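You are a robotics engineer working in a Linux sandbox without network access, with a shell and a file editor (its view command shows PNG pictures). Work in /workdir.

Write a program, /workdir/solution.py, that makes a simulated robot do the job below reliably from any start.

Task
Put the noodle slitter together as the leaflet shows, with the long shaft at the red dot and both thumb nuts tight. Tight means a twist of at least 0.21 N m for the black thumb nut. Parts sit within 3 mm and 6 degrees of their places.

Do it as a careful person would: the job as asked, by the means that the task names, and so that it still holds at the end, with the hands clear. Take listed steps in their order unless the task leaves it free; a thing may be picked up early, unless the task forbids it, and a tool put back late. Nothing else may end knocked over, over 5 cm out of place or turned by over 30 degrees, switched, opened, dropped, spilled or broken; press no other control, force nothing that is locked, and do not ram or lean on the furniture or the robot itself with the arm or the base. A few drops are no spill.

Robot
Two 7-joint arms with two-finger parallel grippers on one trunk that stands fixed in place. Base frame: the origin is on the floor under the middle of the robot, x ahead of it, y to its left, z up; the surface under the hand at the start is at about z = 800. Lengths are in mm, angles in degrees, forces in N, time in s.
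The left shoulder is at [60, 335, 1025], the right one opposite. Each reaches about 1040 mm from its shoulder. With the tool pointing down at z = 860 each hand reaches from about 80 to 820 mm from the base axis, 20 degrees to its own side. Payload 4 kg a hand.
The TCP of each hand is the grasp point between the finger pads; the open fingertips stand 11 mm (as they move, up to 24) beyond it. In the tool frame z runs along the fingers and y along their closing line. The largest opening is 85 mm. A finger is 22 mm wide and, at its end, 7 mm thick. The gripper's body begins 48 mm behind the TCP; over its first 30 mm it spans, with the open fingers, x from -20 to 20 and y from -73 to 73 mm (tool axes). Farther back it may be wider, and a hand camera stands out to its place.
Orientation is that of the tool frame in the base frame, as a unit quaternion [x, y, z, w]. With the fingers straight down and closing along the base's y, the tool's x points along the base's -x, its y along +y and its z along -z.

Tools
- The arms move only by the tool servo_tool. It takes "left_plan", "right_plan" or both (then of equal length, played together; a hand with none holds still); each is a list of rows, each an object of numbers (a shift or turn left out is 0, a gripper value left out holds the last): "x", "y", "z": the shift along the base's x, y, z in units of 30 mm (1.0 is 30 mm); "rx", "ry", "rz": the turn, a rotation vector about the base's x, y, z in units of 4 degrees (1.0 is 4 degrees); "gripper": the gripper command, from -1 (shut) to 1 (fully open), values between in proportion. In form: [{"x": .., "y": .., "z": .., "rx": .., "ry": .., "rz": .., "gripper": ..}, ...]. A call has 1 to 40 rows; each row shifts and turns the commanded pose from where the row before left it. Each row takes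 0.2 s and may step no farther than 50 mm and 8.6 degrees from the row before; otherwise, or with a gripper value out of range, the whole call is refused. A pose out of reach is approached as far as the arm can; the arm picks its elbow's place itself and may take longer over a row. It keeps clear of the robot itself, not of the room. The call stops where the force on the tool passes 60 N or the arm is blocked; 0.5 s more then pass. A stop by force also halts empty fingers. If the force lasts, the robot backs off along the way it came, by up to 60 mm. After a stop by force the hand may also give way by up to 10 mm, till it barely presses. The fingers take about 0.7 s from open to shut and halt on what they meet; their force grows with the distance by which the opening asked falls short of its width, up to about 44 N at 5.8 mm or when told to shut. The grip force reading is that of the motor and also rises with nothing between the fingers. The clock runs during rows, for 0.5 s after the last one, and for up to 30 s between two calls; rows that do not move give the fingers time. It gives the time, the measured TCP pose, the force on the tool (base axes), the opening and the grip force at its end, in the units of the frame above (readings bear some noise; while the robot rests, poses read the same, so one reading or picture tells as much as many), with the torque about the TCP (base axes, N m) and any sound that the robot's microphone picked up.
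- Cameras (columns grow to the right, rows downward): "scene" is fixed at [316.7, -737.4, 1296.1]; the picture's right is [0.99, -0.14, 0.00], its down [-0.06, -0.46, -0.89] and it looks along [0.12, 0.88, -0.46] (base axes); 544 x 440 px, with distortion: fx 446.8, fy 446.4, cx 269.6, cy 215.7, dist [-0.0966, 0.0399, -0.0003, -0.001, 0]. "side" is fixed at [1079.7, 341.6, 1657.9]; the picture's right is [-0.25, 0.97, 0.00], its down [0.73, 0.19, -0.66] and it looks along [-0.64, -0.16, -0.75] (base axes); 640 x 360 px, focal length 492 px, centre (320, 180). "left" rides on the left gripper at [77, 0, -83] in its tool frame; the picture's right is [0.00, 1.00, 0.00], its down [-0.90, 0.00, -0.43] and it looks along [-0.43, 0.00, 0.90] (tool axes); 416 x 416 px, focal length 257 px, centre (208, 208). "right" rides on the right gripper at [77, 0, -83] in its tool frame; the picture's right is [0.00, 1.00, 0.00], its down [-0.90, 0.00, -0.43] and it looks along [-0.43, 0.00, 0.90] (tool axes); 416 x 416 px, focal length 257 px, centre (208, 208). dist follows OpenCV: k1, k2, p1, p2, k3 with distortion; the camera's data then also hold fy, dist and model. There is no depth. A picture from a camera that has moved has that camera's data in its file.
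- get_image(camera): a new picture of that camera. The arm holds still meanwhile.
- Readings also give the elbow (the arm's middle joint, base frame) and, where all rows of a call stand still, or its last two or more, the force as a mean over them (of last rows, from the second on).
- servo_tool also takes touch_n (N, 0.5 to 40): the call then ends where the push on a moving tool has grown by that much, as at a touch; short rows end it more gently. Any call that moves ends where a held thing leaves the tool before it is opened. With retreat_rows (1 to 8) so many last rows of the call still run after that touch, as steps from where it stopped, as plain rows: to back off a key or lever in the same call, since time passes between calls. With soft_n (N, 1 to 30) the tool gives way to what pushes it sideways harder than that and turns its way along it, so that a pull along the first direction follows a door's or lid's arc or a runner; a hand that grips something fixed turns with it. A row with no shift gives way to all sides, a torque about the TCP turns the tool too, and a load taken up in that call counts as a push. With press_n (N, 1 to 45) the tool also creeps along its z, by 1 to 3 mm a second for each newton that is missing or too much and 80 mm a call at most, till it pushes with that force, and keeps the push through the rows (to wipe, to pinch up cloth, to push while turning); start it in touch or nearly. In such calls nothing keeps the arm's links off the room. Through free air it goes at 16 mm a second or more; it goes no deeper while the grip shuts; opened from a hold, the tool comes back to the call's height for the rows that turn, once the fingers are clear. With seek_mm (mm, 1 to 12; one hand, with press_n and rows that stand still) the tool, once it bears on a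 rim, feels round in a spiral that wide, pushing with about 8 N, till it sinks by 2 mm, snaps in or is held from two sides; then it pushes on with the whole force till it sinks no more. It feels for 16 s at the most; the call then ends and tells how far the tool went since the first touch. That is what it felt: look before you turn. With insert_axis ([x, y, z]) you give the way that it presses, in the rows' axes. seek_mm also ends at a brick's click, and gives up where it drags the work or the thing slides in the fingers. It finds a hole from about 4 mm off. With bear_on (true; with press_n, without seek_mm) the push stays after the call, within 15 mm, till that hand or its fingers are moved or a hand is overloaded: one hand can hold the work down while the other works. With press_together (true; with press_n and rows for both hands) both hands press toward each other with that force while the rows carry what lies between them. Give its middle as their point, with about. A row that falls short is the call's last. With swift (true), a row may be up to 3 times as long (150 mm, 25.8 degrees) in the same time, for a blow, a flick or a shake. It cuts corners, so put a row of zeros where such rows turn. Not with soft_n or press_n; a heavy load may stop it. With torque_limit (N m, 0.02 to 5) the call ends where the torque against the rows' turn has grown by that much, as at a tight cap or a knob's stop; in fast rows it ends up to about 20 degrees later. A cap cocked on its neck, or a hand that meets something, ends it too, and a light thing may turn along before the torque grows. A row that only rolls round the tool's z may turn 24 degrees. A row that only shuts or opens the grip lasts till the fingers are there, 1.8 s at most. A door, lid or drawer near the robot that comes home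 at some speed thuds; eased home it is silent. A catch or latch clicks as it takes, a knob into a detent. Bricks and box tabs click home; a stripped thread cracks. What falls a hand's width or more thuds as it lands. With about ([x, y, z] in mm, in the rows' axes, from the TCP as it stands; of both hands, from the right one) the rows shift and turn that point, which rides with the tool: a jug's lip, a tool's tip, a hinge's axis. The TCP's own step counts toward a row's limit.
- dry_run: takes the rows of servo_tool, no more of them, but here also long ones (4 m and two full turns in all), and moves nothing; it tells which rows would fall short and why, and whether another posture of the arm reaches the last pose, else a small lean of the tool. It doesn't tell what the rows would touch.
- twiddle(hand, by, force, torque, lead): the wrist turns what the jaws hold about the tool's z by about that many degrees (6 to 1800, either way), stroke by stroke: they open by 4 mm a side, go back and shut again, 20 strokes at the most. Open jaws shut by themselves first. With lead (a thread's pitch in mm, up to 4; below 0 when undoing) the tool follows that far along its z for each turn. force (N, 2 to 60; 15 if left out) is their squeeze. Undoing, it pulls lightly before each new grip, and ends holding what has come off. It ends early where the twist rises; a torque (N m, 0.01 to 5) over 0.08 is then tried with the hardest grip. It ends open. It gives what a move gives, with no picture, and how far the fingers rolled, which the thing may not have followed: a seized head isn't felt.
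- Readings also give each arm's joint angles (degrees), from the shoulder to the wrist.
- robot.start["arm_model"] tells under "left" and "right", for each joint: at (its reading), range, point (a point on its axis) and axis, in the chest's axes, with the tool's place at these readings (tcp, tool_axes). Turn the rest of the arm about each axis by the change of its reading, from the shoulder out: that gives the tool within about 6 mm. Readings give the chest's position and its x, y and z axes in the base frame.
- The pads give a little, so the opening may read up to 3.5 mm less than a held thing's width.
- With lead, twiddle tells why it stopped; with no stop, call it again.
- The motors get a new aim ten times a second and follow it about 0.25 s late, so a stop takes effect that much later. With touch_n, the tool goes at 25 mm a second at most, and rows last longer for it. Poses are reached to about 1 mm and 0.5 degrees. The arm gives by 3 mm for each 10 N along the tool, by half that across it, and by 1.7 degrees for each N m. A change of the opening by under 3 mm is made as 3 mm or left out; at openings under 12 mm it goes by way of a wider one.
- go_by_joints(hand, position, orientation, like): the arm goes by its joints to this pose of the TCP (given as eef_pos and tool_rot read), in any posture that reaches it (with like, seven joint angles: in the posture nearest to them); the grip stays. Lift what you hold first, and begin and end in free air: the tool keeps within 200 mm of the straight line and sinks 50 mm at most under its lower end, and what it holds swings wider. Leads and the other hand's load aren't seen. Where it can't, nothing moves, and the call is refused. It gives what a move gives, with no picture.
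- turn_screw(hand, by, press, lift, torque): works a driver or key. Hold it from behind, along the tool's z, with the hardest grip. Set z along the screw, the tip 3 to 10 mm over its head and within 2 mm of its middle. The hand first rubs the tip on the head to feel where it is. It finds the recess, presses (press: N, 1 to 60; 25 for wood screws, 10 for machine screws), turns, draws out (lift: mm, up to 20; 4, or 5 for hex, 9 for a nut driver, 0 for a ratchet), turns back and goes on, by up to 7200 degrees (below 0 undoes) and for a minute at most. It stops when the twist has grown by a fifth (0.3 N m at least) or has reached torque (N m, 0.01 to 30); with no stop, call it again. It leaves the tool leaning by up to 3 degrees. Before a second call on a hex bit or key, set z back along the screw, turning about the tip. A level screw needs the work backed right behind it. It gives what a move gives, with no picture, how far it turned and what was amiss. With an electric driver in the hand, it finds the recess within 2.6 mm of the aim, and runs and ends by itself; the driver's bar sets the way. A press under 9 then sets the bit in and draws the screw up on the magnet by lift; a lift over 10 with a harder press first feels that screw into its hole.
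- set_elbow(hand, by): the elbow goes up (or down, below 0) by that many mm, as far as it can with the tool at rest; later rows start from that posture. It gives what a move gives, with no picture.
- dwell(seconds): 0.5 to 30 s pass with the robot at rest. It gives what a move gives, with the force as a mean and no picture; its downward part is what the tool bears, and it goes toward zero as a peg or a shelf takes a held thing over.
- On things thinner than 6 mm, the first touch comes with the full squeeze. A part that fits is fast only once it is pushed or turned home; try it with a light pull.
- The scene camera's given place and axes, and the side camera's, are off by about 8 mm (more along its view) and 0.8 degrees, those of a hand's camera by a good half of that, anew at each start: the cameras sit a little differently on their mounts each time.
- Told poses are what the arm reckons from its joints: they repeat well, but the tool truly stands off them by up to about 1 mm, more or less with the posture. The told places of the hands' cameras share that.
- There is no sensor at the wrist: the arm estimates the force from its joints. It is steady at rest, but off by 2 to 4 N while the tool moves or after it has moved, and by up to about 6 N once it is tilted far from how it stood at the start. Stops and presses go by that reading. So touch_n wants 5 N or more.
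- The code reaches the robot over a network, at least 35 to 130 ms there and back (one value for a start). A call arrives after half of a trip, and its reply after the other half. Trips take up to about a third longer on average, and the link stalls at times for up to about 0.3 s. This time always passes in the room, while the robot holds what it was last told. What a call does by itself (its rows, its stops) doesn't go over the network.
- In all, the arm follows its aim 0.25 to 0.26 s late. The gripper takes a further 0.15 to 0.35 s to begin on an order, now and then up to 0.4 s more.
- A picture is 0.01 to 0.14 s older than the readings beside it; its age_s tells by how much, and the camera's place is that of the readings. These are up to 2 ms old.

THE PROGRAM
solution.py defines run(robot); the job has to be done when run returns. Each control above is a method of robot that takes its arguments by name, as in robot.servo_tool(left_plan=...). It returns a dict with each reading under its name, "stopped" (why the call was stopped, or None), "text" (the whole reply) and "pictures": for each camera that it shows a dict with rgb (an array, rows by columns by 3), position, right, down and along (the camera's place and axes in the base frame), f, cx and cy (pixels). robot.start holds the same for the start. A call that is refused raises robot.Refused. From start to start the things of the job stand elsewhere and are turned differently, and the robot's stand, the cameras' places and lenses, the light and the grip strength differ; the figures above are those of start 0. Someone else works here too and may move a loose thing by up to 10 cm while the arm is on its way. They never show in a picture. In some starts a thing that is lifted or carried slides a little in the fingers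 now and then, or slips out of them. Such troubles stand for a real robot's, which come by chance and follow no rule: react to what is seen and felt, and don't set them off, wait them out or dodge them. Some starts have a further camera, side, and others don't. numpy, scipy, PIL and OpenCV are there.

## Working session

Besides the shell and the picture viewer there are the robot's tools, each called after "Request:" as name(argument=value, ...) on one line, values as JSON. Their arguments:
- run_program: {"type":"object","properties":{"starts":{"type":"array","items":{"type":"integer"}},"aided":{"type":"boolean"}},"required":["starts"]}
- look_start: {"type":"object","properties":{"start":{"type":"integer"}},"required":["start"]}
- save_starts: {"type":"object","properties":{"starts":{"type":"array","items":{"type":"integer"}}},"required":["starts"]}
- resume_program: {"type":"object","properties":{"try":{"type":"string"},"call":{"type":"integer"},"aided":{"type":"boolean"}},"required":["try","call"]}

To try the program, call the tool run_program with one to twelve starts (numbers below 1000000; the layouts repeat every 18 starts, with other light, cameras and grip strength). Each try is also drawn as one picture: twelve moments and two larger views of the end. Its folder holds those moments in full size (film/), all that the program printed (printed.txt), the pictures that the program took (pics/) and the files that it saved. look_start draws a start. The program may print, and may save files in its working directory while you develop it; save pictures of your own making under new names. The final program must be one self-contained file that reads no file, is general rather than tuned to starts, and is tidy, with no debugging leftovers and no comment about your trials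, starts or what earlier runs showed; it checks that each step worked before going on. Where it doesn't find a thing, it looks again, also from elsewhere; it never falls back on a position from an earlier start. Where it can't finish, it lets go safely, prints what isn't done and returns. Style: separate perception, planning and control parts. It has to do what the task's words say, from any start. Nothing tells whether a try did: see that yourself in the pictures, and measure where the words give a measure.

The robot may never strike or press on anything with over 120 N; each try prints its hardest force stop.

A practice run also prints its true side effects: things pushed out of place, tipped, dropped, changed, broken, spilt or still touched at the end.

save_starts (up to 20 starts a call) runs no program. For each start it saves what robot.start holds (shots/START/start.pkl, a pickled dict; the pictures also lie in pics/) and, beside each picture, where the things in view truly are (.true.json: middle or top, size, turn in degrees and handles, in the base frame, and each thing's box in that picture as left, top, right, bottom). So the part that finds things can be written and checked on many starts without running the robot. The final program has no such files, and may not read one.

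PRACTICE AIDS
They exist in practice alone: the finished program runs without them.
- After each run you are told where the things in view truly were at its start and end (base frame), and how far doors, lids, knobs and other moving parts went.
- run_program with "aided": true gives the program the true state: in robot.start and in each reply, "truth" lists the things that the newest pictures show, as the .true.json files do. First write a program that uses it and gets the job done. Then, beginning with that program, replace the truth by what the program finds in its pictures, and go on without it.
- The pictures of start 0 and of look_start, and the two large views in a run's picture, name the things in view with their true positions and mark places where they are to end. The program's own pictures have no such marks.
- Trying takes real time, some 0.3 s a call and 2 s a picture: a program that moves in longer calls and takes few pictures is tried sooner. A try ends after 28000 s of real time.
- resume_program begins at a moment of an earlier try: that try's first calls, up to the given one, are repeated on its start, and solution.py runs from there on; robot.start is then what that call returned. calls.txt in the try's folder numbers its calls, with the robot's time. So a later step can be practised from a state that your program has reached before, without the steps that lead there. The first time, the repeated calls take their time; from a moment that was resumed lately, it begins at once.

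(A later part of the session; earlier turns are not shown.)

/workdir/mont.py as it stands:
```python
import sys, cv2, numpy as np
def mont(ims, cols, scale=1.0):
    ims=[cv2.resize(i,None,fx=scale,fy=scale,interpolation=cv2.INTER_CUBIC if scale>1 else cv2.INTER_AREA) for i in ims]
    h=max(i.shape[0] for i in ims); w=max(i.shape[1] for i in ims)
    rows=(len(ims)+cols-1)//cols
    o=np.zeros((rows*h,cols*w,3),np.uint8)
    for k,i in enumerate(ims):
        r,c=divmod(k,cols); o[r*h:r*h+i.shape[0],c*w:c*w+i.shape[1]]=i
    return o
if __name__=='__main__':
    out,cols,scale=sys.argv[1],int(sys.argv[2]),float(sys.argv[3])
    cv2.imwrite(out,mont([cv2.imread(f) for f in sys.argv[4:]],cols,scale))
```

```bash
cd /workdir && cat src/d_plan.py && cat build.py debug_tail.py
```

```text
# ======================================================================================
# Planning
# ======================================================================================

SHOULDERS = {"left": np.array([60.0, 335.0, 1025.0]), "right": np.array([60.0, -335.0, 1025.0])}
WRIST_BACK, WRIST_REACH, LEAST_REACH = 309.5, 715.0, 190.0
HOVER = 60.0
CROSSING = 160.0
TIP_LEVEL = {"ring": 3.0, "spacer": 3.0, "gear": 3.0, "bush": 11.5, "nut": 5.0, "plate": 2.5,
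             "short shaft": 79.0, "long shaft": 93.0, "crank": 7.0}


def leaflet_steps():
    """The parts in the leaflet's order, each at its place in the frame's axes."""
    short, long = SOCKET_X["short shaft"], SOCKET_X["long shaft"]
    steps = [("short shaft", short, BASE_TOP), ("long shaft", long, BASE_TOP)]
    for level in range(5):
        ring, spacer = (long, short) if level % 2 else (short, long)
        z = SOCKET_TOP + level * STACK_PITCH
        steps += [("ring", ring, z), ("spacer", spacer, z)]
    steps += [("gear", x, SOCKET_TOP + 5 * STACK_PITCH) for x in (short, long)]
    steps += [("plate", 0.0, SHOULDER_TOP)]
    steps += [("bush", x, BUSH_LEVEL) for x in (short, long)]
    steps += [("nut", x, PLATE_TOP) for x in POST_X]
    steps += [("crank", long, CRANK_LEVEL)]
    return [Body(kind, np.array([x, 0.0, z]), turned(-90 if kind == "crank" else 0)) for kind, x, z in steps]


@dataclass
class Pose:
    """A place of the TCP, with the tool's yaw and lean."""
    pos: np.ndarray
    yaw: float
    lean: float = 0.0

    @property
    def rot(self):
        return attitude(self.yaw, self.lean)

    def shifted(self, shift):
        return Pose(self.pos + shift, self.yaw, self.lean)

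    def raised(self, height):
        return self.shifted(height * UP)

    def toward(self, other, share):
        return Pose(*(a + share * (b - a) for a, b in
                      ((self.pos, other.pos), (self.yaw, other.yaw), (self.lean, other.lean))))

    def steps_to(self, other, pace):
        """Evenly spaced poses up to the other one, each within one row of the last."""
        turn = np.hypot(other.yaw - self.yaw, other.lean - self.lean)
        count = int(max(1, np.ceil(np.linalg.norm(other.pos - self.pos) / pace), np.ceil(turn / 7.0)))
        return [self.toward(other, (k + 1) / count) for k in range(count)]


def wrist_turn(side, pose):
    """How far the last joint stands from the middle of its range."""
    return wrap(pose.yaw - bearing(pose.pos - SHOULDERS[side]) - 180)


def unwound(side, pose):
    """The same pose, its yaw counted the way that the last joint gets there."""
    return Pose(pose.pos, bearing(pose.pos - SHOULDERS[side]) + 180 + wrist_turn(side, pose), pose.lean)


def wrist_place(side, pose):
    return pose.pos - pose.rot.apply([0, 0, WRIST_BACK]) - SHOULDERS[side]


def in_reach(side, pose):
    wrist = wrist_place(side, pose)
    return (np.linalg.norm(wrist) <= WRIST_REACH and np.hypot(*wrist[:2]) >= LEAST_REACH
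            and abs(wrist_turn(side, pose)) <= 155)


def drawn_in(side, pose):
    """The pose, drawn toward the shoulder if it is too far away."""
    wrist = wrist_place(side, pose)
    excess = np.hypot(*wrist[:2]) - np.sqrt(max(WRIST_REACH ** 2 - wrist[2] ** 2, 0))
    return pose.shifted(-max(excess, 0) * heading(bearing(wrist)))


def clearance(pose, boxes, obstacles):
    """The least distance from the boxes, which ride with the tool, to the obstacles."""
    near = obstacles[np.linalg.norm(obstacles[:, :2] - pose.pos[:2], axis=1) < 200]
    if not len(near):
        return 100.0
    points = pose.rot.inv().apply(near - pose.pos)[:, None]
    outside = np.maximum(np.maximum(boxes[:, 0] - points, points - boxes[:, 1]), 0)
    return float(np.sqrt((outside ** 2).sum(2).min()))


def route(side, start, goal, boxes, obstacles, table):
    """Poses that lead up, across above all things, and down to the goal."""
    goal = unwound(side, goal)
    hang = boxes[:, 1, 2].max()
    height = max(start.pos[2], goal.pos[2], table + CROSSING + hang)
    while True:
        corners = [pose.raised(height - pose.pos[2]) for pose in (start, goal)]
        ends = [drawn_in(side, pose) for pose in corners]
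        across = ends[0].steps_to(ends[1], 45)
        if height > table + 340 or all(clearance(pose, boxes, obstacles) > 12 for pose in across):
            break
        height += 20
    up, down = start.steps_to(corners[0], 30), corners[1].steps_to(goal, 30)
    return [drawn_in(side, pose) for pose in up] + across + [drawn_in(side, pose) for pose in down[:-1]] + [goal]


def grasp_pose(part, yaw, lean=0.0):
    """The tool's pose when its shut fingers hold the part."""
    tool = attitude(yaw, lean)
    tips = part.at((0, 0, TIP_LEVEL[part.kind] + 11 * abs(np.sin(np.radians(lean)))))
    return Pose(tips - tool.apply([0, 0, fingertip(WIDTH[part.kind])]), yaw, lean)


def grasp_opening(part):
    return WIDTH[part.kind] + 18


def grasp_yaws(part):
    if part.kind == "plate":
        return [part.yaw, part.yaw + 180]
    if part.kind == "crank":
        return [part.yaw + turn + skew for turn in (0, 180) for skew in (0, -12, 12)]
    if part.kind == "gear":
        return part.yaw + np.arange(TOOTH_PITCH / 2, 360, TOOTH_PITCH)
    return np.arange(0, 360, 15.0)


def plan_grasp(side, part, scene, leans=(0.0,), allowed=lambda yaw: True):
    """The grasp that leaves the hand the most room, and that room; None if the arm has no grasp."""
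    obstacles, boxes = scene.obstacles(but=part), hand_boxes(grasp_opening(part))
    best = None
    for lean in leans:
        for yaw in filter(allowed, grasp_yaws(part)):
            pose = grasp_pose(part, yaw, lean)
            if in_reach(side, pose) and in_reach(side, pose.raised(HOVER)):
                room = min(clearance(pose.raised(height), boxes, obstacles) for height in (0, HOVER / 2, HOVER))
                merit = min(room, 20) - abs(wrist_turn(side, pose)) / 60 - abs(lean) / 4
                if best is None or merit > best[0]:
                    best = merit, pose, room
    return best and best[1:]


def tool_for(load, pos, yaw):
    """The tool's pose, at this yaw, that sets the held thing upright at pos."""
    axis = load.rot.apply(UP)
    lean = float(np.degrees(np.arctan2(-axis[0], -axis[2])))
    return Pose(pos - attitude(yaw, lean).apply(load.pos), yaw, lean)


def frame_yaw(side, frame):
    """The tool's yaw for work at the frame: the fingers close across it."""
    return min((frame.yaw, frame.yaw + 180), key=lambda yaw: abs(wrist_turn(side, Pose(frame.pos, yaw))))


def free_spot(scene, near, sides):
    """A bare place on the table, close to `near`, that these arms reach."""
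    obstacles = scene.obstacles()
    bulk = np.where(obstacles[:, 2] > scene.table + 40, 70.0, 0.0)
    outline = scene.outline.astype(np.float32)
    best, spot = -np.inf, None
    for x in np.arange(WORK_LOW[0], WORK_HIGH[0], 15.0):
        for y in np.arange(WORK_LOW[1], WORK_HIGH[1], 15.0):
            place = np.array([x, y, scene.table])
            if (cv2.pointPolygonTest(outline, (float(x), float(y)), True) > 90
                    and all(260 < span(place, SHOULDERS[side]) < 640 for side in sides)):
                room = (np.linalg.norm(obstacles[:, :2] - place[:2], axis=1) - bulk).min()
                merit = min(room, 65) - span(place, near) / 50
                if merit > best:
                    best, spot = merit, place
    if spot is None:
        raise Trouble("there is no bare place on the table")
    return spot


#!/usr/bin/env python3
"""build.py final | build.py dev [run_folder call] [extra.py]"""
import sys, glob, pickle
src=''.join(open(f).read() for f in sorted(glob.glob('/workdir/src/[a-z]_*.py')))
a=sys.argv[1:]
if a[0]=='dev':
    extra=''.join(open(x).read() for x in a if x.endswith('.py')); a=[x for x in a if not x.endswith('.py')]
    res=None
    if len(a)>1:
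        fh=open(f'/workdir/runs/{a[1]}/states.pkl','rb')
        while True:
            try: n,st=pickle.load(fh)
            except EOFError: break
            if n==int(a[2]): res=(n,st)
        assert res
    src+='\n'+extra+f'\n_RESUME = {res!r}\n'.replace('np.float64','float')+open('/workdir/debug_tail.py').read()
compile(src,'solution.py','exec')
open('/workdir/solution.py','w').write(src)


# ---------------------------------------------------------------- DEV ONLY
import pickle, traceback, sys, time as _time
np.set_printoptions(precision=2, suppress=True, linewidth=200)
_D = {"n": 0, "fitter": None, "looks": [], "quiet": 0, "crops": 0}
def _pack(b): return None if b is None else (b.kind, b.pos.tolist(), b.rot.as_quat().tolist())
def _unpack(t): return None if t is None else Body(t[0], np.array(t[1]), Rotation.from_quat(t[2]))
def _state(f):
    s = f.scene
    return dict(table=s.table, outline=None if s.outline is None else s.outline.tolist(), frame=_pack(s.frame), rack=_pack(s.rack),
                leaflet=s.leaflet.round(1).tolist(), loose=[_pack(b) for b in s.loose], built=[_pack(b) for b in s.built],
                mounts={k: a.mount.tolist() for k, a in f.arms.items()}, loads={k: _pack(a.load) for k, a in f.arms.items()})
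def _restore(f, d):
    s = f.scene
    s.table, s.outline, s.frame, s.rack = d["table"], np.array(d["outline"]), _unpack(d["frame"]), _unpack(d["rack"])
    s.leaflet = np.array(d["leaflet"]).reshape(-1, 3); s.loose = [_unpack(b) for b in d["loose"]]; s.built = f.steps[:len(d["built"])]
    for k, a in f.arms.items(): a.mount = np.array(d["mounts"][k]); a.load = _unpack(d["loads"][k])
class _Robot:
    def __init__(self, robot): self._r = robot; self.start = robot.start; self.Refused = robot.Refused
    def __getattr__(self, name):
        def call(**k):
            r = getattr(self._r, name)(**k); _D["n"] += 1
            if "clock" in r: _D["clock"] = r["clock"]
            opts = {a: b for a, b in k.items() if not a.endswith("_plan") and a not in ("position", "orientation", "like", "camera")}
            side = k.get("hand") or ("left" if "left_plan" in k else "right")
            if name != "get_image" and (opts or r.get("stopped")):
                print(f"  #{_D['n']} {name} {opts} pos {r[side+'_eef_pos']} F {r[side+'_ft_force']} T {r[side+'_wrist_torque']} w {r[side+'_gripper_width']} stop={(r.get('stopped') or '').replace('stopped in ','').replace('the force on the tool changed by as much as was asked','TOUCH').replace('; the commanded pose now lies on the row','').replace("'s line, as far along as the tool got",'')}")
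                if name in ("twiddle",) or "seek_mm" in k or "torque_limit" in k: print("     TEXT", " | ".join(l for l in r["text"].split("\n") if not l.startswith(("left_", "right_", "chest", "clock")))[:400])
            elif name != "get_image" and "sound" in r.get("text", "").lower():
                print(f"  #{_D['n']} SOUND", [l for l in r["text"].split("\n") if "sound" in l.lower()])
            return r
        return call
_look = Arm.look
def _look2(self):
    v = _look(self); v.n = _D["n"]
    pic = dict(rgb=np.asarray(v.raw["rgb"]), **{k: v.raw[k] for k in ("position", "right", "down", "along", "f", "cx", "cy")})
    pic["rgb"] = cv2.imencode(".png", pic["rgb"])[1].tobytes()
    with open("looks.pkl", "ab") as fh:
        pickle.dump(dict(n=v.n, side=self.side, pic=pic, pos=self.pos, rot=self.rot.as_quat(), opening=self.opening, state=_state(_D["fitter"]), why=sys._getframe(1).f_code.co_name), fh)
    return v
Arm.look = _look2
_vinit = View.__init__
def _vinit2(self, picture, *a): self.raw = picture; _vinit(self, picture, *a)
View.__init__ = _vinit2
_fit = fit
def fit(body, views, leeway, others=(), **k):
    b0 = body.copy(); m = _fit(body, views, leeway, others, **k)
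    why = sys._getframe(1).f_code.co_name
    if len(views) == 1 and why not in ("rating", "<lambda>", "<listcomp>", "<genexpr>", "find_tip"):
        print(f"  fit#{views[0].n} {why} {body.kind} m={m:.2f} pos {body.pos} d {body.pos-b0.pos} yaw {body.yaw:.1f} ({wrap(body.yaw-b0.yaw):+.1f}) tilt {body.tilt:.1f}")
        with open("fits.pkl", "ab") as fh: pickle.dump(dict(n=views[0].n, why=why, before=_pack(b0), after=_pack(body), m=m, others=[_pack(o) for o in others if o is not body]), fh)
    return m
_ftip = find_tip
def find_tip(kind, near, view, *a, **k):
    tip, m = _ftip(kind, near, view, *a, **k)
    if tip:
        print(f"  tip#{view.n} {kind} m={m:.2f} off {_D['fitter'].scene.frame.rot.inv().apply(tip.pos-near)} yaw {tip.yaw:.1f}")
        with open("fits.pkl", "ab") as fh: pickle.dump(dict(n=view.n, why="tip", before=_pack(tip), after=_pack(tip), m=m, others=[]), fh)
    return tip, m
_grip = Arm.grip
def _grip2(self, opening):
    _grip(self, opening); print(f"  #{_D['n']} grip {opening:.0f} -> {self.opening} pos {self.pos} F {self.force}")
Arm.grip = _grip2
_line = Arm.line_up
def _line2(self, goal, *a, **k):
    n = _D["n"]; _line(self, goal, *a, **k); print(f"  #{_D['n']} line_up in {_D['n']-n}: err {self.pos-goal.pos} yaw {wrap(self.pose.yaw-goal.yaw):.2f} lean {goal.lean:.1f}")
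Arm.line_up = _line2
_fetch = Fitter.fetch
def _fetch2(self, kind, *a, **k):
    print(f"== call {_D['n']} t={_D.get('clock')} step {len(self.scene.built)} {kind}")
    with open("states.pkl", "ab") as fh: pickle.dump((_D["n"], _state(self)), fh)
    return _fetch(self, kind, *a, **k)
Fitter.fetch = _fetch2
_stock = Scene.take_stock
def _stock2(self, views, *a, **k):
    _stock(self, views, *a, **k)
    print("  stock", f"table {self.table:.1f}", self.frame and (self.frame.pos, round(self.frame.yaw, 1)), len(self.loose), "built", len(self.built))
Scene.take_stock = _stock2
_tinit = Trouble.__init__
def _tinit2(self, *a): print(f"!! TROUBLE at call {_D['n']}:", *a); _tinit(self, *a)
Trouble.__init__ = _tinit2
_finit = Fitter.__init__
def _finit2(self, robot):
    _finit(self, robot); _D["fitter"] = self
    if _RESUME:
        _D["n"] = _RESUME[0]; _restore(self, _RESUME[1]); self.get_ready = lambda: None
Fitter.__init__ = _finit2
_run = run
def run(robot):
    try: _run(_Robot(robot))
    except Exception: traceback.print_exc(file=sys.stdout)
    print("END calls", _D["n"], "t", _D.get("clock"))
```

```bash
cd /workdir && cat src/e_act.py
```

```text
# ======================================================================================
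# Control
# ======================================================================================

TABLE_GUESS = 800.0
TOUCH = 8.0
READY_JOINTS = [-10, 10, 0, 85, 0, 85, 0]
PARKED = {"left": Pose(np.array([330.0, 520.0, 1120.0]), 180), "right": Pose(np.array([330.0, -480.0, 1120.0]), 180)}
OVERVIEWS = {"right": [(330, -280), (590, -280)],
             "left": [(330, 560), (590, 560), (590, 280), (590, 0), (330, 0), (330, 280)]}
TURNED_VIEWS = {"right": [(400, -120, 210, yaw, 0) for yaw in (90, 180, 290)],
                "left": [(420, 200, 200, yaw, 0) for yaw in (290, 200, 110, 20)] + [(560, 200, 230, 15, 25)]}


class Arm:
    """One arm with its gripper and its camera."""

    def __init__(self, robot, side):
        self.robot, self.side = robot, side
        self.mount = np.zeros(6)
        self.load = None
        self.read(robot.start)

    def read(self, reply):
        self.pos = np.array(reply[self.side + "_eef_pos"], float)
        self.rot = Rotation.from_quat(reply[self.side + "_tool_rot"])
        self.opening = float(reply[self.side + "_gripper_width"])
        self.force = np.array(reply[self.side + "_ft_force"], float)
        return reply

    @property
    def pose(self):
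        yaw, pitch, _ = (self.rot * FINGERS_DOWN.inv()).as_euler("ZYX", degrees=True)
        return unwound(self.side, Pose(self.pos, yaw, -pitch))

    @property
    def held(self):
        return self.load and self.load.out_of(self.pos, self.rot)

    def hold(self, body):
        self.load = body.into(self.pos, self.rot)

    def boxes(self):
        boxes = hand_boxes(self.opening)
        if self.load:
            hull = self.load.hull()
            boxes = np.vstack([boxes, [(hull.min(0), hull.max(0))]])
        return boxes

    def use(self, control, **arguments):
        return self.read(getattr(self.robot, control)(hand=self.side, **arguments))

    def play(self, rows, **options):
        """Plays the rows; gives the reason if they were stopped."""
        for first in range(0, len(rows), 40):
            reply = self.read(self.robot.servo_tool(**{self.side + "_plan": rows[first:first + 40]}, **options))
            if reply["stopped"]:
                return reply["stopped"]
        return None

    def follow(self, poses, opening=None, rest=1, **options):
        rows, pos, rot = [], self.pos, self.rot
        for pose in poses:
            values = np.r_[(pose.pos - pos) / 30, (pose.rot * rot.inv()).as_rotvec(degrees=True) / 4]
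            rows.append(dict(zip(("x", "y", "z", "rx", "ry", "rz"), map(float, values))))
            pos, rot = pose.pos, pose.rot
        if opening is not None:
            rows[-1]["gripper"] = opening / 42.5 - 1
        return self.play(rows + [{}] * rest, **options)

    def go(self, goal, pace=30.0, **options):
        """Moves straight to the goal; gives the reason if it was stopped."""
        start = self.pose
        goal = Pose(goal.pos, start.yaw + wrap(goal.yaw - start.yaw), goal.lean)
        return self.follow(start.steps_to(goal, pace), **options)

    def feel(self, goal, pace=5.0, force=TOUCH):
        """Moves gently to the goal; tells whether it touched something on the way."""
        return bool(self.go(goal, pace, rest=0, touch_n=force))

    def line_up(self, goal, within=0.35):
        """Comes down onto the goal, again if it misses it sideways."""
        for _ in range(4):
            self.go(goal, 10)
            if span(self.pos, goal.pos) < within and abs(wrap(self.pose.yaw - goal.yaw)) < within:
                return
            self.go(goal.raised(4), 10)
        self.go(goal, 10)

    def grip(self, opening):
        self.play([{"gripper": opening / 42.5 - 1}, {}])

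    def look(self):
        picture = self.robot.get_image(camera=self.side)["pictures"][self.side]
        return View(picture, self.mount, self.pos, self.opening)


class Fitter:
    """Carries out the job: the left arm assembles, the right one fetches what lies too far away."""

    def __init__(self, robot):
        self.arms = {side: Arm(robot, side) for side in ("right", "left")}
        self.arm = self.arms["left"]
        self.scene = Scene(TABLE_GUESS)
        self.steps = leaflet_steps()

    # ---- Getting about ----------------------------------------------------------------

    def travel(self, arm, goal, opening=None):
        for other in self.arms.values():
            if other is not arm and span(other.pos, PARKED[other.side].pos) > 30:
                self.cross(other, PARKED[other.side])
        self.cross(arm, goal, opening)

    def cross(self, arm, goal, opening=None):
        poses = route(arm.side, arm.pose, goal, arm.boxes(), self.scene.obstacles(), self.scene.table)
        stopped = arm.follow(poses, opening, rest=2)
        self.check_grip(arm)
        if stopped:
            raise Trouble(f"the {arm.side} arm was stopped: {stopped}")

    def check_grip(self, arm):
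        if arm.load and arm.opening < WIDTH[arm.load.kind] - 5:
            kind, arm.load = arm.load.kind, None
            raise Trouble(f"the {kind} slipped out of the fingers")

    # ---- Looking round ----------------------------------------------------------------

    def tour(self, arm, turned_views=False):
        stops = [(x, y, 300, 180, -25) for x, y in OVERVIEWS[arm.side]] + turned_views * TURNED_VIEWS[arm.side]
        views = []
        for x, y, height, yaw, lean in stops:
            self.travel(arm, Pose(np.array([x, y, self.scene.table + height]), yaw, lean), 85)
            views.append(arm.look())
        return views

    def get_ready(self):
        """Brings the arms into a known posture, finds all things and calibrates the cameras on them."""
        scene = self.scene
        for side, arm in self.arms.items():
            arm.use("go_by_joints", position=PARKED[side].pos.tolist(), orientation=PARKED[side].rot.as_quat().tolist(),
                    like=READY_JOINTS)
        views = {side: self.tour(arm, True) for side, arm in self.arms.items()}
        self.travel(self.arm, Pose(np.array([420.0, 200.0, scene.table + 230]), 180), 20)
        for side, arm in self.arms.items():
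            arm.mount, scene.table = rough_mount(views[side], TABLE_GUESS)
        leaflet = find_leaflet(views["left"], scene.table)
        if leaflet is not None:
            scene.leaflet = leaflet
        scene.take_stock(views["left"] + views["right"])
        rise = self.feel_table() - scene.table
        self.arm.mount = refine_mount(self.arm.mount, views["left"], scene.bodies(), rise)
        scene.table += rise
        scene.leaflet += rise * UP
        helper = self.arms["right"]
        helper.mount = refine_mount(helper.mount, views["right"], [body.copy() for body in scene.bodies()], 0.0)
        scene.take_stock(views["left"] + views["right"])

    def feel_table(self):
        arm = self.arm
        above = Pose(free_spot(self.scene, arm.pos, ["left"]) + (fingertip(20) + 30) * UP, 180)
        self.travel(arm, above)
        if not arm.feel(above.raised(-55), 2, 6):
            raise Trouble("the table is not where the pictures show it")
        height = arm.pos[2] - fingertip(arm.opening)
        arm.go(above)
        return height

    def survey(self):
        self.scene.take_stock([view for arm in self.arms.values() for view in self.tour(arm)])

    # ---- Picking up -------------------------------------------------------------------

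    def pick(self, arm, part, grasp):
        scene = self.scene
        self.travel(arm, grasp.raised(HOVER), grasp_opening(part))
        skew = grasp.yaw - part.yaw
        if not scene.refit_loose(part, arm.look()):
            raise Trouble(f"the {part.kind} is not where it was")
        yaw = part.yaw + skew if part.kind in ("plate", "crank") else grasp.yaw
        if part.kind == "gear":
            yaw += wrap(part.yaw + TOOTH_PITCH / 2 - yaw, TOOTH_PITCH)
        grasp = grasp_pose(part, yaw, grasp.lean)
        arm.go(grasp.raised(25))
        if arm.feel(grasp):
            raise Trouble(f"the fingers met something beside the {part.kind}")
        arm.grip(0)
        if abs(arm.opening + 1.5 - WIDTH[part.kind]) > 3.5:
            raise Trouble(f"the fingers missed the {part.kind}")
        arm.hold(part)
        arm.load.pos[1] = 0.0
        scene.loose.remove(part)
        arm.go(arm.pose.raised(30), 10)
        self.check_grip(arm)

    def inspect_load(self, arm, view):
        """Measures how the thing sits in the fingers."""
        body = arm.held
        if body.kind == "gear":
            find_teeth(body, view, [])
        spin = {"gear": 3, "crank": 3}.get(body.kind, 0.3)
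        pitch = 0.3 if body.kind in TIPS else 1.0
        if fit(body, [view], (1.0, 0.5, 1.5, 0.2, pitch, spin), yaw=arm.pose.yaw) < LEAST_MATCH:
            raise Trouble(f"the {body.kind} does not sit well in the fingers")
        arm.hold(body)

    def set_down(self, arm, spot, yaw):
        goal = tool_for(arm.load, spot, yaw)
        self.travel(arm, goal.raised(20))
        arm.feel(goal.raised(-4), 3)
        body = arm.held
        self.release(arm)
        self.scene.loose.append(Body(body.kind, np.r_[body.pos[:2], self.scene.table], turned(body.yaw)))
        arm.go(arm.pose.raised(40))

    def release(self, arm):
        arm.grip(min(arm.opening + 16, 85))
        arm.load = None

    def fetch(self, kind):
        """Takes a part of this kind into the left hand; the right arm or a leaning hand brings a far one nearer."""
        scene = self.scene
        parts = sorted((part for part in scene.loose if part.kind == kind),
                       key=lambda part: span(part.pos, scene.frame.pos))
        if not parts:
            raise Trouble(f"no {kind} is in sight")
        for part in parts:
            plan = plan_grasp("left", part, scene)
            if plan and plan[1] > 2:
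                return self.pick(self.arm, part, plan[0])
        plans = [(plan, side) for side in self.arms
                 if (plan := plan_grasp(side, parts[0], scene, (0, -8, -16, -24, 8, 16)))]
        if not plans:
            raise Trouble(f"the {kind} is out of reach")
        (grasp, _), side = max(plans, key=lambda entry: min(entry[0][1], 10) - abs(entry[0][0].lean) / 4)
        arm = self.arms[side]
        self.pick(arm, parts[0], grasp)
        spot = free_spot(scene, parts[0].pos, {side, "left"})
        self.set_down(arm, spot, bearing(spot - SHOULDERS[side]) + 180)
        part = scene.loose[-1]
        plan = plan_grasp("left", part, scene)
        if not plan:
            raise Trouble(f"the {kind} is out of reach")
        return self.pick(self.arm, part, plan[0])

    # ---- Fitting parts ----------------------------------------------------------------

    def sight(self, place, level, ahead=0.0, aside=0.0, yaw=None):
        """Holds the load above its place, and measures both it and the frame in one picture."""
        arm, scene = self.arm, self.scene
        yaw = frame_yaw("left", scene.frame) if yaw is None else yaw
        above = scene.frame.at((*place.pos[:2], level)) + ahead * heading(yaw) + aside * heading(yaw + 90)
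        self.travel(arm, tool_for(arm.load, above, yaw))
        view = arm.look()
        self.inspect_load(arm, view)
        if not scene.refit_frame(view, arm.held):
            raise Trouble("the frame is not where it was")
        return view

    def shaft_tip(self, place, view):
        """The top of the shaft that runs through this place; the shaft may lean in its socket."""
        shaft = next(part for part in self.scene.built if part.kind in TIPS and span(part.pos, place.pos) < 5)
        tip, score = find_tip(TIPS[shaft.kind], self.scene.on_frame(shaft).top, view, 8)
        if score < LEAST_MATCH:
            raise Trouble(f"the top of the {shaft.kind} is not to be seen")
        return tip

    def over(self, point, yaw=None):
        return tool_for(self.arm.load, point, frame_yaw("left", self.scene.frame) if yaw is None else yaw)

    def yaw_for(self, yaw, period):
        """The tool's yaw that gives the load this yaw, up to its symmetry."""
        return self.arm.pose.yaw + wrap(yaw - self.arm.held.yaw, period)

    def enter(self, mouth, depth, within=0.6):
        """Lines the load up above the pose where it begins to go on, and lowers it."""
        arm = self.arm
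        arm.go(mouth.raised(max(arm.pos[2] - mouth.pos[2] - 5, 10)))
        arm.line_up(mouth.raised(3), within)
        if arm.feel(mouth.raised(-depth), 2, 6) and arm.pos[2] > mouth.pos[2] - 3:
            arm.play([{}] * 3, press_n=8, seek_mm=3)
            print("after seek", mouth.rot.inv().apply(arm.pos - mouth.pos))
            if arm.pos[2] > mouth.pos[2] - 3:
                raise Trouble(f"the {arm.load.kind} did not go on")

    def fit_shaft(self, place):
        arm, frame = self.arm, self.scene.frame
        self.sight(place, SOCKET_TOP + 20)
        seat = self.over(frame.at(place.pos))
        self.enter(seat.raised(SOCKET_TOP - BASE_TOP), 7)
        arm.feel(seat.raised(-4), 2)
        self.release(arm)
        arm.go(arm.pose.raised(45))

    def fit_disc(self, place):
        arm, scene = self.arm, self.scene
        view = self.sight(place, CROSSING, ahead=30)
        tip = self.shaft_tip(place, view)
        yaw = None
        if place.kind == "gear" and scene.built[-1].kind == "gear":
            mate = scene.on_frame(scene.built[-1])
            find_teeth(mate, view, scene.bodies()[:-1] + [arm.held])
            fit(mate, [view], (1, 1, 1, 0, 0, 3), scene.bodies()[:-1] + [arm.held])
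            yaw = self.yaw_for(2 * scene.frame.yaw - mate.yaw + TOOTH_PITCH / 2, TOOTH_PITCH)
        self.enter(self.over(tip.pos, yaw), 8)
        seat = self.over(scene.frame.at(place.pos), yaw)
        arm.feel(seat.raised(max(-3, tip.pos[2] - 43 - seat.pos[2])))
        self.release(arm)
        arm.go(arm.pose.raised(30))

    def fit_plate(self, place):
        arm, frame = self.arm, self.scene.frame
        self.sight(place, CROSSING, aside=55)
        seat = self.over(frame.at(place.pos), self.yaw_for(frame.yaw, 180))
        arm.go(seat.raised(CROSSING - 5 - SHOULDER_TOP))
        self.enter(seat.raised(STUD_TOP - SHOULDER_TOP), 12, 0.35)
        arm.feel(seat.raised(-4), 3)
        self.release(arm)
        arm.go(arm.pose.raised(30))

    def fit_bush(self, place):
        arm, frame = self.arm, self.scene.frame
        view = self.sight(place, CROSSING, ahead=30)
        self.enter(self.over(self.shaft_tip(place, view).pos), 7)
        seat = self.over(frame.at(place.pos))
        arm.feel(seat.raised(PLATE_TOP - BUSH_LEVEL + 2), 3)
        arm.feel(seat.raised(-4), 2)
        self.release(arm)
        arm.go(arm.pose.raised(30))

    def fit_nut(self, place):
        arm, frame = self.arm, self.scene.frame
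        view = self.sight(place, CROSSING, ahead=30)
        tip, score = find_tip("stud tip", frame.at((*place.pos[:2], STUD_TOP)), view, 3)
        print("stud", score, frame.local(tip.pos))
        self.enter(self.over(tip.pos + [0, -1.2 * (place.pos[0] > 0), 0]), 15)
        for _ in range(5):
            reply = arm.use("twiddle", by=1800, force=15, torque=0.35, lead=1.25)
            if reply["stopped"]:
                break
        arm.load = None
        arm.go(arm.pose.raised(30))

    def fit_crank(self, place):
        arm, frame = self.arm, self.scene.frame
        goal = frame.yaw + place.yaw
        view = self.sight(place, CROSSING, ahead=30, yaw=self.yaw_for(goal, 360))
        tip = self.shaft_tip(place, view)
        yaw = self.yaw_for(goal + wrap(tip.yaw - goal, 90), 360)
        self.enter(self.over(tip.pos, yaw), 8)
        arm.feel(self.over(frame.at(place.pos), yaw).raised(-8), 3)
        arm.go(self.over(arm.held.pos + UP, self.yaw_for(goal, 360)))
        self.release(arm)
        arm.go(arm.pose.raised(50))

    def check_part(self, place):
        arm, scene = self.arm, self.scene
        yaw = frame_yaw("left", scene.frame)
        self.travel(arm, Pose(scene.frame.at((*place.pos[:2], CROSSING + 25)) + 25 * heading(yaw + 90), yaw), 85)
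        view = arm.look()
        scene.built.append(place)
        scene.refit_frame(view)
        part = scene.on_frame(place)
        if part.kind == "gear":
            find_teeth(part, view, scene.bodies()[:-1])
        fit(part, [view], (1, 1, 2, 1, 1, 5), scene.bodies()[:-1])

    def assemble(self):
        ways = {"short shaft": self.fit_shaft, "long shaft": self.fit_shaft, "plate": self.fit_plate,
                "bush": self.fit_bush, "nut": self.fit_nut, "crank": self.fit_crank}
        for place in self.steps[len(self.scene.built):]:
            self.fetch(place.kind)
            ways.get(place.kind, self.fit_disc)(place)
            self.check_part(place)


def run(robot):
    fitter = Fitter(robot)
    try:
        fitter.get_ready()
        fitter.assemble()
    except Trouble as trouble:
        print("Not done:", trouble)
```

```bash
cd /workdir && cat dev.py show.py t5.py && ls runs && ls runs/011* && cat runs/010*/printed.txt | head -150
```

```text
import json, glob, numpy as np, cv2
from scipy.spatial.transform import Rotation as Rot
np.set_printoptions(precision=2,suppress=True,linewidth=200)
def load(path):
    d=json.load(open(path[:-4]+'.json'))
    for k in ('position','right','down','along'): d[k]=np.array(d[k])
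    d['rgb']=cv2.imread(path)[...,::-1].copy(); d['path']=path
    return d
def grid(img,x0,y0,x1,y1,s=8,step=10):
    c=cv2.resize(img[y0:y1,x0:x1,::-1],None,fx=s,fy=s,interpolation=cv2.INTER_CUBIC)
    for x in range((x0//step+1)*step,x1,step):
        X=int((x-x0+.5)*s); cv2.line(c,(X,0),(X,8),(0,255,255),1); cv2.putText(c,str(x),(X-12,20),0,.35,(0,255,255))
    for y in range((y0//step+1)*step,y1,step):
        Y=int((y-y0+.5)*s); cv2.line(c,(0,Y),(8,Y),(0,255,255),1); cv2.putText(c,str(y),(10,Y+4),0,.35,(0,255,255))
    return c
import pickle, time
from mont import mont
def lib(*names):
    import sys, types
    src=''.join(open(f).read() for f in (names or sorted(glob.glob('/workdir/src/[a-z]_*.py'))))
    open('/tmp/sol_lib.py','w').write(src)
    sys.path.insert(0,'/tmp'); import importlib; return importlib.import_module('sol_lib')
def truth(s):
    return json.load(open(f'/workdir/shots/{s%18}/pics/000_scene.true.json'))['things']
def overlay(S,view,bodies,s=2,others=None,crop=None,mask=False):
    im=cv2.resize(view.rgb[...,::-1].clip(0,255).astype(np.uint8),None,fx=s,fy=s,interpolation=cv2.INTER_CUBIC)
    if mask:
        m=cv2.resize(view.clear,None,fx=s,fy=s)<0.5; im[m,1]=np.minimum(im[m,1].astype(int)+50,255)
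    for b in bodies:
        _,px,_=S.visible_edges(b,view,bodies if others is None else others)
        for p in px: cv2.circle(im,tuple(((p+.5)*s*16-8).round().astype(int)),12,(0,255,0),-1,cv2.LINE_AA,4)
    if crop is not None:
        c=((view.project(crop[0])+.5)*s).astype(int); r=crop[1]
        im=cv2.copyMakeBorder(im,r,r,r,r,0); c=np.clip(c,0,int(416*s)); im=im[c[1]:c[1]+2*r,c[0]:c[0]+2*r]
    return im
def records(path):
    out=[]
    with open(path,'rb') as fh:
        while True:
            try: out.append(pickle.load(fh))
            except EOFError: return out
def unpack(S,t): return None if t is None else S.Body(t[0],np.array(t[1]),Rot.from_quat(t[2]))
def looks(run): return {r['n']:r for r in records(f'/workdir/runs/{run}/looks.pkl')}
def mkview(S,r,mount=None):
    p=dict(r['pic']); p['rgb']=cv2.imdecode(np.frombuffer(p['rgb'],np.uint8),1)
    return S.View(p,np.array(r['state']['mounts'][r['side']]) if mount is None else mount,r['pos'],r['opening'])
def mkscene(S,d):
    s=S.Scene(d['table']); s.outline=None if d['outline'] is None else np.array(d['outline']); s.frame=unpack(S,d['frame']); s.rack=unpack(S,d['rack'])
    s.leaflet=np.array(d['leaflet']).reshape(-1,3); s.loose=[unpack(S,b) for b in d['loose']]; s.built=[unpack(S,b) for b in d['built']]
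    return s
def raw(r): return cv2.imdecode(np.frombuffer(r['pic']['rgb'],np.uint8),1)[...,::-1]
"""show.py run scale cols n[:x0,y0,x1,y1][r] ..."""
from dev import *
import sys,os
S=lib()
if os.path.exists('v/a.png'): os.remove('v/a.png')
run=sys.argv[1]; s=float(sys.argv[2]); cols=int(sys.argv[3]); ims=[]
L=looks(run); F=records(f'runs/{run}/fits.pkl')
for a in sys.argv[4:]:
    if '_start' in a: run=a; L=looks(run); F=records(f'runs/{run}/fits.pkl'); continue
    plain=a.endswith('r'); a=a.rstrip('r'); n,*box=a.split(':'); n=int(n)
    v=mkview(S,L[n])
    fs=[f for f in F if f['n']==n]
    im=cv2.resize(np.ascontiguousarray(raw(L[n])),None,fx=s,fy=s,interpolation=cv2.INTER_CUBIC)
    if not plain:
        for f in fs:
            b=unpack(S,f['after']); o=[unpack(S,t) for t in f['others']]
            _,px,_=S.visible_edges(b,v,o)
            for p in px: cv2.circle(im,tuple(((p+.5)*s*16-8).round().astype(int)),14,(0,255,0),-1,cv2.LINE_AA,4)
    if box:
        x0,y0,x1,y1=[int(int(t)*s) for t in box[0].split(',')]; im=np.ascontiguousarray(im[y0:y1,x0:x1])
    cv2.putText(im,str(n),(4,16),0,.5,(0,255,255)); ims.append(im)
cv2.imwrite('v/a.png',mont(ims,cols))
from dev import *
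import sys
S=lib(); ims=[]
for run in sys.argv[1:]:
    L=looks(run); F=records(f'runs/{run}/fits.pkl')
    for n,r in L.items():
        if r['why']!='sight': continue
        v=mkview(S,r); rot=Rot.from_quat(r['rot'])
        b=unpack(S,r['state']['loads']['left']).out_of(r['pos'],rot); yaw=S.bearing(rot.apply([-1,0,0]))
        l0=b.into(r['pos'],rot)
        if b.kind=='gear': S.find_teeth(b,v,[])
        m=S.fit(b,[v],(1.5,.5,1.5,.2,2,3),yaw=yaw); l=b.into(r['pos'],rot)
        print(run,n,b.kind,round(m,2),l.pos-l0.pos,np.degrees(l.rot.apply(S.UP)[:2]),round(b.yaw,1))
        if b.kind=='gear': ims.append(overlay(S,v,[b],4,crop=(b.top,260)))
cv2.imwrite('v/a.png',mont(ims,3))
002_start0
003_start0
004_start0
005_start5
006_start12
006_start5
006_start7
007_start12
007_start14
007_start17
007_start3
007_start5
007_start7
008_start0
008_start3
009_start0
010_start3
011_start3
012_start3
calls.txt
film
film.png
fits.pkl
looks.pkl
pics
printed.txt
solution.py
states.pkl
== call 275 t=None step 14 plate
  fit#277 refit_loose plate m=0.75 pos [580.22 -44.35 800.49] d [0.83 0.03 0.  ] yaw 87.7 (-0.1) tilt 0.0
  #279 servo_tool {'touch_n': 8.0} pos [580.3, -44.4, 825.2] F [0.8, 1.3, 0.9] T [-0.19, 0.04, 0.03] w 58.4 stop=
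  #280 grip 0 -> 39.6 pos [580.4 -44.6 826.1] F [0.2 1.3 3.6]
  fit#283 inspect_load plate m=0.69 pos [376.01 104.03 961.36] d [-0.13 -0.23  0.67] yaw 77.2 (-0.0) tilt 0.3
  fit#283 refit_frame frame m=0.66 pos [428.48  91.36 800.49] d [-0.96 -0.38  0.  ] yaw 78.7 (+1.4) tilt 0.0
  #294 line_up in 9: err [ 0.55  0.68 -0.03] yaw -0.19 lean 0.1
  #295 servo_tool {'touch_n': 8.0} pos [429.5, 91.2, 942.7] F [3.5, -0.1, 0.7] T [0.1, -0.05, -0.26] w 39.6 stop=
  #296 servo_tool {'touch_n': 8.0} pos [429.5, 91.6, 935.5] F [4.3, -0.1, -2.2] T [-0.11, 0.12, -0.38] w 39.6 stop=row 5 (left hand): TOUCH
  #297 grip 56 -> 56.0 pos [429.3  91.6 935.7] F [0.6 0.3 0. ]
  fit#300 refit_frame frame m=0.73 pos [429.86  91.38 800.49] d [1.38 0.02 0.  ] yaw 77.7 (-1.0) tilt 0.0
  fit#300 check_part plate m=0.70 pos [429.34  92.72 902.77] d [-0.51  1.33  1.28] yaw 77.8 (+0.0) tilt 0.4
== call 300 t=553.8 step 15 bush
  fit#302 refit_loose bush m=0.81 pos [285.51 -87.61 800.49] d [-0.37  0.58  0.  ] yaw 0.0 (-0.0) tilt 0.0
  #304 servo_tool {'touch_n': 8.0} pos [285.9, -88.1, 835.9] F [1.4, 2.3, 2.0] T [-0.31, 0.15, 0.12] w 44.4 stop=
  #305 grip 0 -> 26.0 pos [285.8 -88.  835.8] F [1.3 2.2 2.2]
  fit#308 inspect_load bush m=0.77 pos [432.11 102.06 960.58] d [-0.14  0.49 -0.11] yaw -42.3 (+0.0) tilt 1.0
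  fit#308 refit_frame frame m=0.62 pos [429.25  91.52 800.49] d [-0.61  0.13  0.  ] yaw 77.7 (-0.0) tilt 0.0
  tip#308 round tip m=0.76 off [ 0.04 -0.19  0.  ] yaw 0.0
  #310 line_up in 1: err [-0.04  0.27  0.08] yaw 0.19 lean -0.8
  #311 servo_tool {'touch_n': 8.0} pos [425.6, 71.5, 952.2] F [1.2, 0.0, 0.8] T [0.0, 0.03, 0.04] w 26.0 stop=
  #312 servo_tool {'touch_n': 8.0} pos [424.6, 71.4, 948.6] F [2.0, 0.8, 1.4] T [-0.06, 0.14, 0.0] w 26.0 stop=
  #313 servo_tool {'touch_n': 8.0} pos [425.1, 70.9, 939.1] F [1.6, 2.0, 1.0] T [-0.16, 0.26, 0.12] w 26.0 stop=row 8 (left hand): TOUCH
  #314 grip 42 -> 41.6 pos [425.1  70.9 939.1] F [1.9 1.9 0.7]
  fit#317 refit_frame frame m=0.76 pos [430.29  92.36 800.49] d [1.04 0.84 0.  ] yaw 77.9 (+0.1) tilt 0.0
  fit#317 check_part bush m=0.78 pos [425.8   71.91 901.97] d [-0.29 -0.89  0.48] yaw 77.9 (+0.0) tilt 0.3
== call 317 t=578.2 step 16 bush
  fit#319 refit_loose bush m=0.84 pos [ 283.9  -257.72  800.49] d [-0.28  0.99  0.  ] yaw 0.0 (+0.0) tilt 0.0
  #321 servo_tool {'touch_n': 8.0} pos [284.0, -257.6, 835.8] F [1.0, 0.6, 0.0] T [0.1, 0.22, -0.01] w 44.0 stop=
  #322 grip 0 -> 26.0 pos [ 283.9 -257.8  836.2] F [ 0.9  0.6 -0.3]
  fit#325 inspect_load bush m=0.74 pos [441.95 141.07 961.33] d [ 0.14 -0.03  0.45] yaw -26.7 (-0.0) tilt 1.0
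  fit#325 refit_frame frame m=0.61 pos [429.    91.12 800.49] d [-1.3  -1.23  0.  ] yaw 77.8 (-0.1) tilt 0.0
  tip#325 square tip m=0.59 off [ 0.52 -1.29  0.  ] yaw -39.4
  #333 line_up in 7: err [-0.45  0.17  0.25] yaw 0.45 lean -0.5
  #334 servo_tool {'touch_n': 8.0} pos [434.0, 111.2, 971.2] F [1.0, 1.9, 0.8] T [-0.36, 0.1, -0.1] w 26.0 stop=
  #335 servo_tool {'touch_n': 8.0} pos [433.8, 111.4, 949.3] F [2.0, 0.5, 0.8] T [-0.07, 0.4, 0.01] w 26.0 stop=
  #336 servo_tool {'touch_n': 8.0} pos [433.2, 111.0, 939.5] F [1.9, 1.4, 2.3] T [-0.2, 0.26, -0.01] w 26.0 stop=row 9 (left hand): TOUCH
  #337 grip 42 -> 41.6 pos [433.2 110.9 939.4] F [1.4 2.1 1.2]
  fit#340 refit_frame frame m=0.74 pos [429.92  91.14 800.49] d [0.92 0.01 0.  ] yaw 77.7 (-0.1) tilt 0.0
  fit#340 check_part bush m=0.77 pos [433.48 110.73 903.2 ] d [-0.7   0.06  1.71] yaw 77.7 (-0.0) tilt 0.2
== call 340 t=610.7 step 17 nut
  fit#342 refit_loose nut m=0.83 pos [322.85 184.98 800.49] d [-0.64  1.98  0.  ] yaw -0.0 (+0.0) tilt 0.0
  #344 servo_tool {'touch_n': 8.0} pos [323.4, 185.0, 828.9] F [2.1, 1.9, 1.2] T [-0.27, 0.23, 0.0] w 48.4 stop=
  #345 grip 0 -> 28.8 pos [323.4 184.7 829. ] F [1.9 1.8 1.3]
  fit#348 inspect_load nut m=0.85 pos [452.54 194.9  959.6 ] d [ 0.29  0.57 -0.49] yaw -27.5 (+0.0) tilt 0.3
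  fit#348 refit_frame frame m=0.63 pos [429.53  91.28 800.49] d [-0.39  0.14  0.  ] yaw 77.9 (+0.2) tilt 0.0
  tip#348 stud tip m=0.44 off [ 0.26 -0.1   0.  ] yaw 0.0
stud 0.4449829958413253 [ 75.26  -0.1  129.  ]
  #356 line_up in 7: err [0.31 0.08 0.21] yaw -0.04 lean -0.3
  #357 servo_tool {'touch_n': 6} pos [444.9, 164.1, 957.8] F [1.6, 2.1, 0.5] T [-0.31, 0.18, -0.01] w 28.8 stop=row 5 (left hand): TOUCH
  #358 twiddle {'hand': 'left', 'by': 1800, 'force': 15, 'torque': 0.35, 'lead': 1.25} pos [445.3, 163.0, 955.2] F [0.3, 1.5, 0.8] T [-0.28, 0.02, 0.0] w 0.0 stop=the grip shut on nothing
     TEXT fingers rolled: 140.0 | strokes: 2 | stopped: the grip shut on nothing
  #359 twiddle {'hand': 'left', 'by': 1800, 'force': 15, 'torque': 0.35, 'lead': 1.25} pos [445.3, 163.0, 955.2] F [0.2, 1.4, 0.9] T [-0.27, -0.01, 0.0] w 0.0 stop=the jaws are shut, and hold nothing
     TEXT fingers rolled: 0.0 | strokes: 0 | stopped: the jaws are shut, and hold nothing
  #360 twiddle {'hand': 'left', 'by': 1800, 'force': 15, 'torque': 0.35, 'lead': 1.25} pos [445.3, 163.0, 955.2] F [0.3, 1.5, 0.8] T [-0.27, 0.0, 0.0] w 0.0 stop=the jaws are shut, and hold nothing
     TEXT fingers rolled: 0.0 | strokes: 0 | stopped: the jaws are shut, and hold nothing
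  #361 twiddle {'hand': 'left', 'by': 1800, 'force': 15, 'torque': 0.35, 'lead': 1.25} pos [445.3, 163.0, 955.2] F [0.3, 1.5, 0.8] T [-0.29, 0.01, 0.0] w 0.0 stop=the jaws are shut, and hold nothing
     TEXT fingers rolled: 0.0 | strokes: 0 | stopped: the jaws are shut, and hold nothing
  #362 twiddle {'hand': 'left', 'by': 1800, 'force': 15, 'torque': 0.35, 'lead': 1.25} pos [445.3, 163.0, 955.2] F [0.3, 1.7, 0.9] T [-0.31, -0.01, 0.0] w 0.0 stop=the jaws are shut, and hold nothing
     TEXT fingers rolled: 0.0 | strokes: 0 | stopped: the jaws are shut, and hold nothing
  fit#365 refit_frame frame m=0.68 pos [430.11  91.74 800.49] d [0.58 0.46 0.  ] yaw 78.1 (+0.2) tilt 0.0
  fit#365 check_part nut m=0.11 pos [445.77 164.9  911.4 ] d [ 0.15 -0.22 -0.09] yaw 78.1 (+0.0) tilt 0.1
== call 365 t=668.1 step 18 nut
  fit#367 refit_loose nut m=0.83 pos [305.43 298.89 800.49] d [-0.77  0.55  0.  ] yaw -0.0 (+0.0) tilt 0.0
  #369 servo_tool {'touch_n': 8.0} pos [304.9, 299.0, 828.0] F [0.7, 0.8, 0.9] T [-0.14, 0.19, 0.09] w 48.4 stop=
  #370 grip 0 -> 30.0 pos [305.4 298.6 828.5] F [0.9 1.4 1.8]
  fit#373 inspect_load nut m=0.74 pos [420.85  48.74 959.48] d [ 0.17  0.58 -0.11] yaw -86.8 (-0.0) tilt 0.3
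  fit#373 refit_frame frame m=0.70 pos [429.71  92.8  800.49] d [-0.4   1.06  0.  ] yaw 77.7 (-0.4) tilt 0.0
  tip#373 stud tip m=0.52 off [-0.8   0.21  0.  ] yaw 0.0
stud 0.51901115268786 [-75.8    0.21 129.  ]
  #375 line_up in 1: err [-0.08  0.17  0.39] yaw 0.11 lean 0.1
  #376 servo_tool {'touch_n': 6} pos [413.9, 18.0, 949.4] F [1.2, 1.2, 0.3] T [-0.11, 0.2, -0.09] w 30.0 stop=
  #377 twiddle {'hand': 'left', 'by': 1800, 'force': 15, 'torque': 0.35, 'lead': 1.25} pos [413.5, 19.6, 945.2] F [1.5, -0.6, -1.6] T [-0.01, 0.13, 0.08] w 44.8 stop=
     TEXT fingers rolled: 870.0 | strokes: 6
  #378 twiddle {'hand': 'left', 'by': 1800, 'force': 15, 'torque': 0.35, 'lead': 1.25} pos [413.6, 17.9, 942.9] F [0.2, 0.9, -1.1] T [-0.22, -0.14, -0.05] w 44.4 stop=
     TEXT fingers rolled: 720.0 | strokes: 5
  #379 twiddle {'hand': 'left', 'by': 1800, 'force': 15, 'torque': 0.35, 'lead': 1.25} pos [413.2, 18.5, 941.6] F [1.4, 0.0, -0.4] T [-0.14, 0.2, -0.05] w 44.0 stop=the twist at the wrist rose to the torque asked for
     TEXT fingers rolled: 604.0 | strokes: 6 | stopped: the twist at the wrist rose to the torque asked for
  fit#382 refit_frame frame m=0.66 pos [429.81  92.73 800.49] d [ 0.1  -0.07  0.  ] yaw 77.6 (-0.1) tilt 0.0
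  fit#382 check_part nut m=0.71 pos [413.61  18.41 912.  ] d [-0.12 -1.07  0.51] yaw 77.6 (-0.0) tilt 0.4
== call 382 t=880.6 step 19 crank
  fit#384 refit_loose rack m=0.62 pos [488.81 515.49 800.49] d [ 0.39 -0.63  0.  ] yaw -85.9 (+0.1) tilt 0.0
  fit#384 refit_loose crank m=0.68 pos [492.15 463.55 827.07] d [ 0.32 -1.66  0.44] yaw -86.1 (+0.0) tilt 0.6
  #386 servo_tool {'touch_n': 8.0} pos [492.7, 463.0, 857.3] F [0.6, -0.2, -0.1] T [0.03, 0.1, -0.06] w 39.6 stop=
  #387 grip 0 -> 22.0 pos [492.7 463.  857.3] F [ 0.5 -0.7 -0.5]
  fit#391 inspect_load crank m=0.81 pos [459.72  98.48 961.59] d [ 0.81 -0.34  1.32] yaw -12.7 (-0.5) tilt 0.4
  fit#391 refit_frame frame m=0.69 pos [429.97  91.64 800.49] d [ 0.15 -1.1   0.  ] yaw 77.9 (+0.3) tilt 0.0
  tip#391 square tip m=0.77 off [-0.59  0.18  0.  ] yaw -37.0
  #393 line_up in 1: err [0.02 0.28 0.21] yaw 0.18 lean -0.4
  #394 servo_tool {'touch_n': 8.0} pos [434.0, 110.5, 970.8] F [-1.1, -0.9, 1.6] T [0.07, -0.24, -0.02] w 22.0 stop=row 4 (left hand): TOUCH
!! TROUBLE at call 394: the crank did not go on
Not done: the crank did not go on
END calls 394 t 909.4
```

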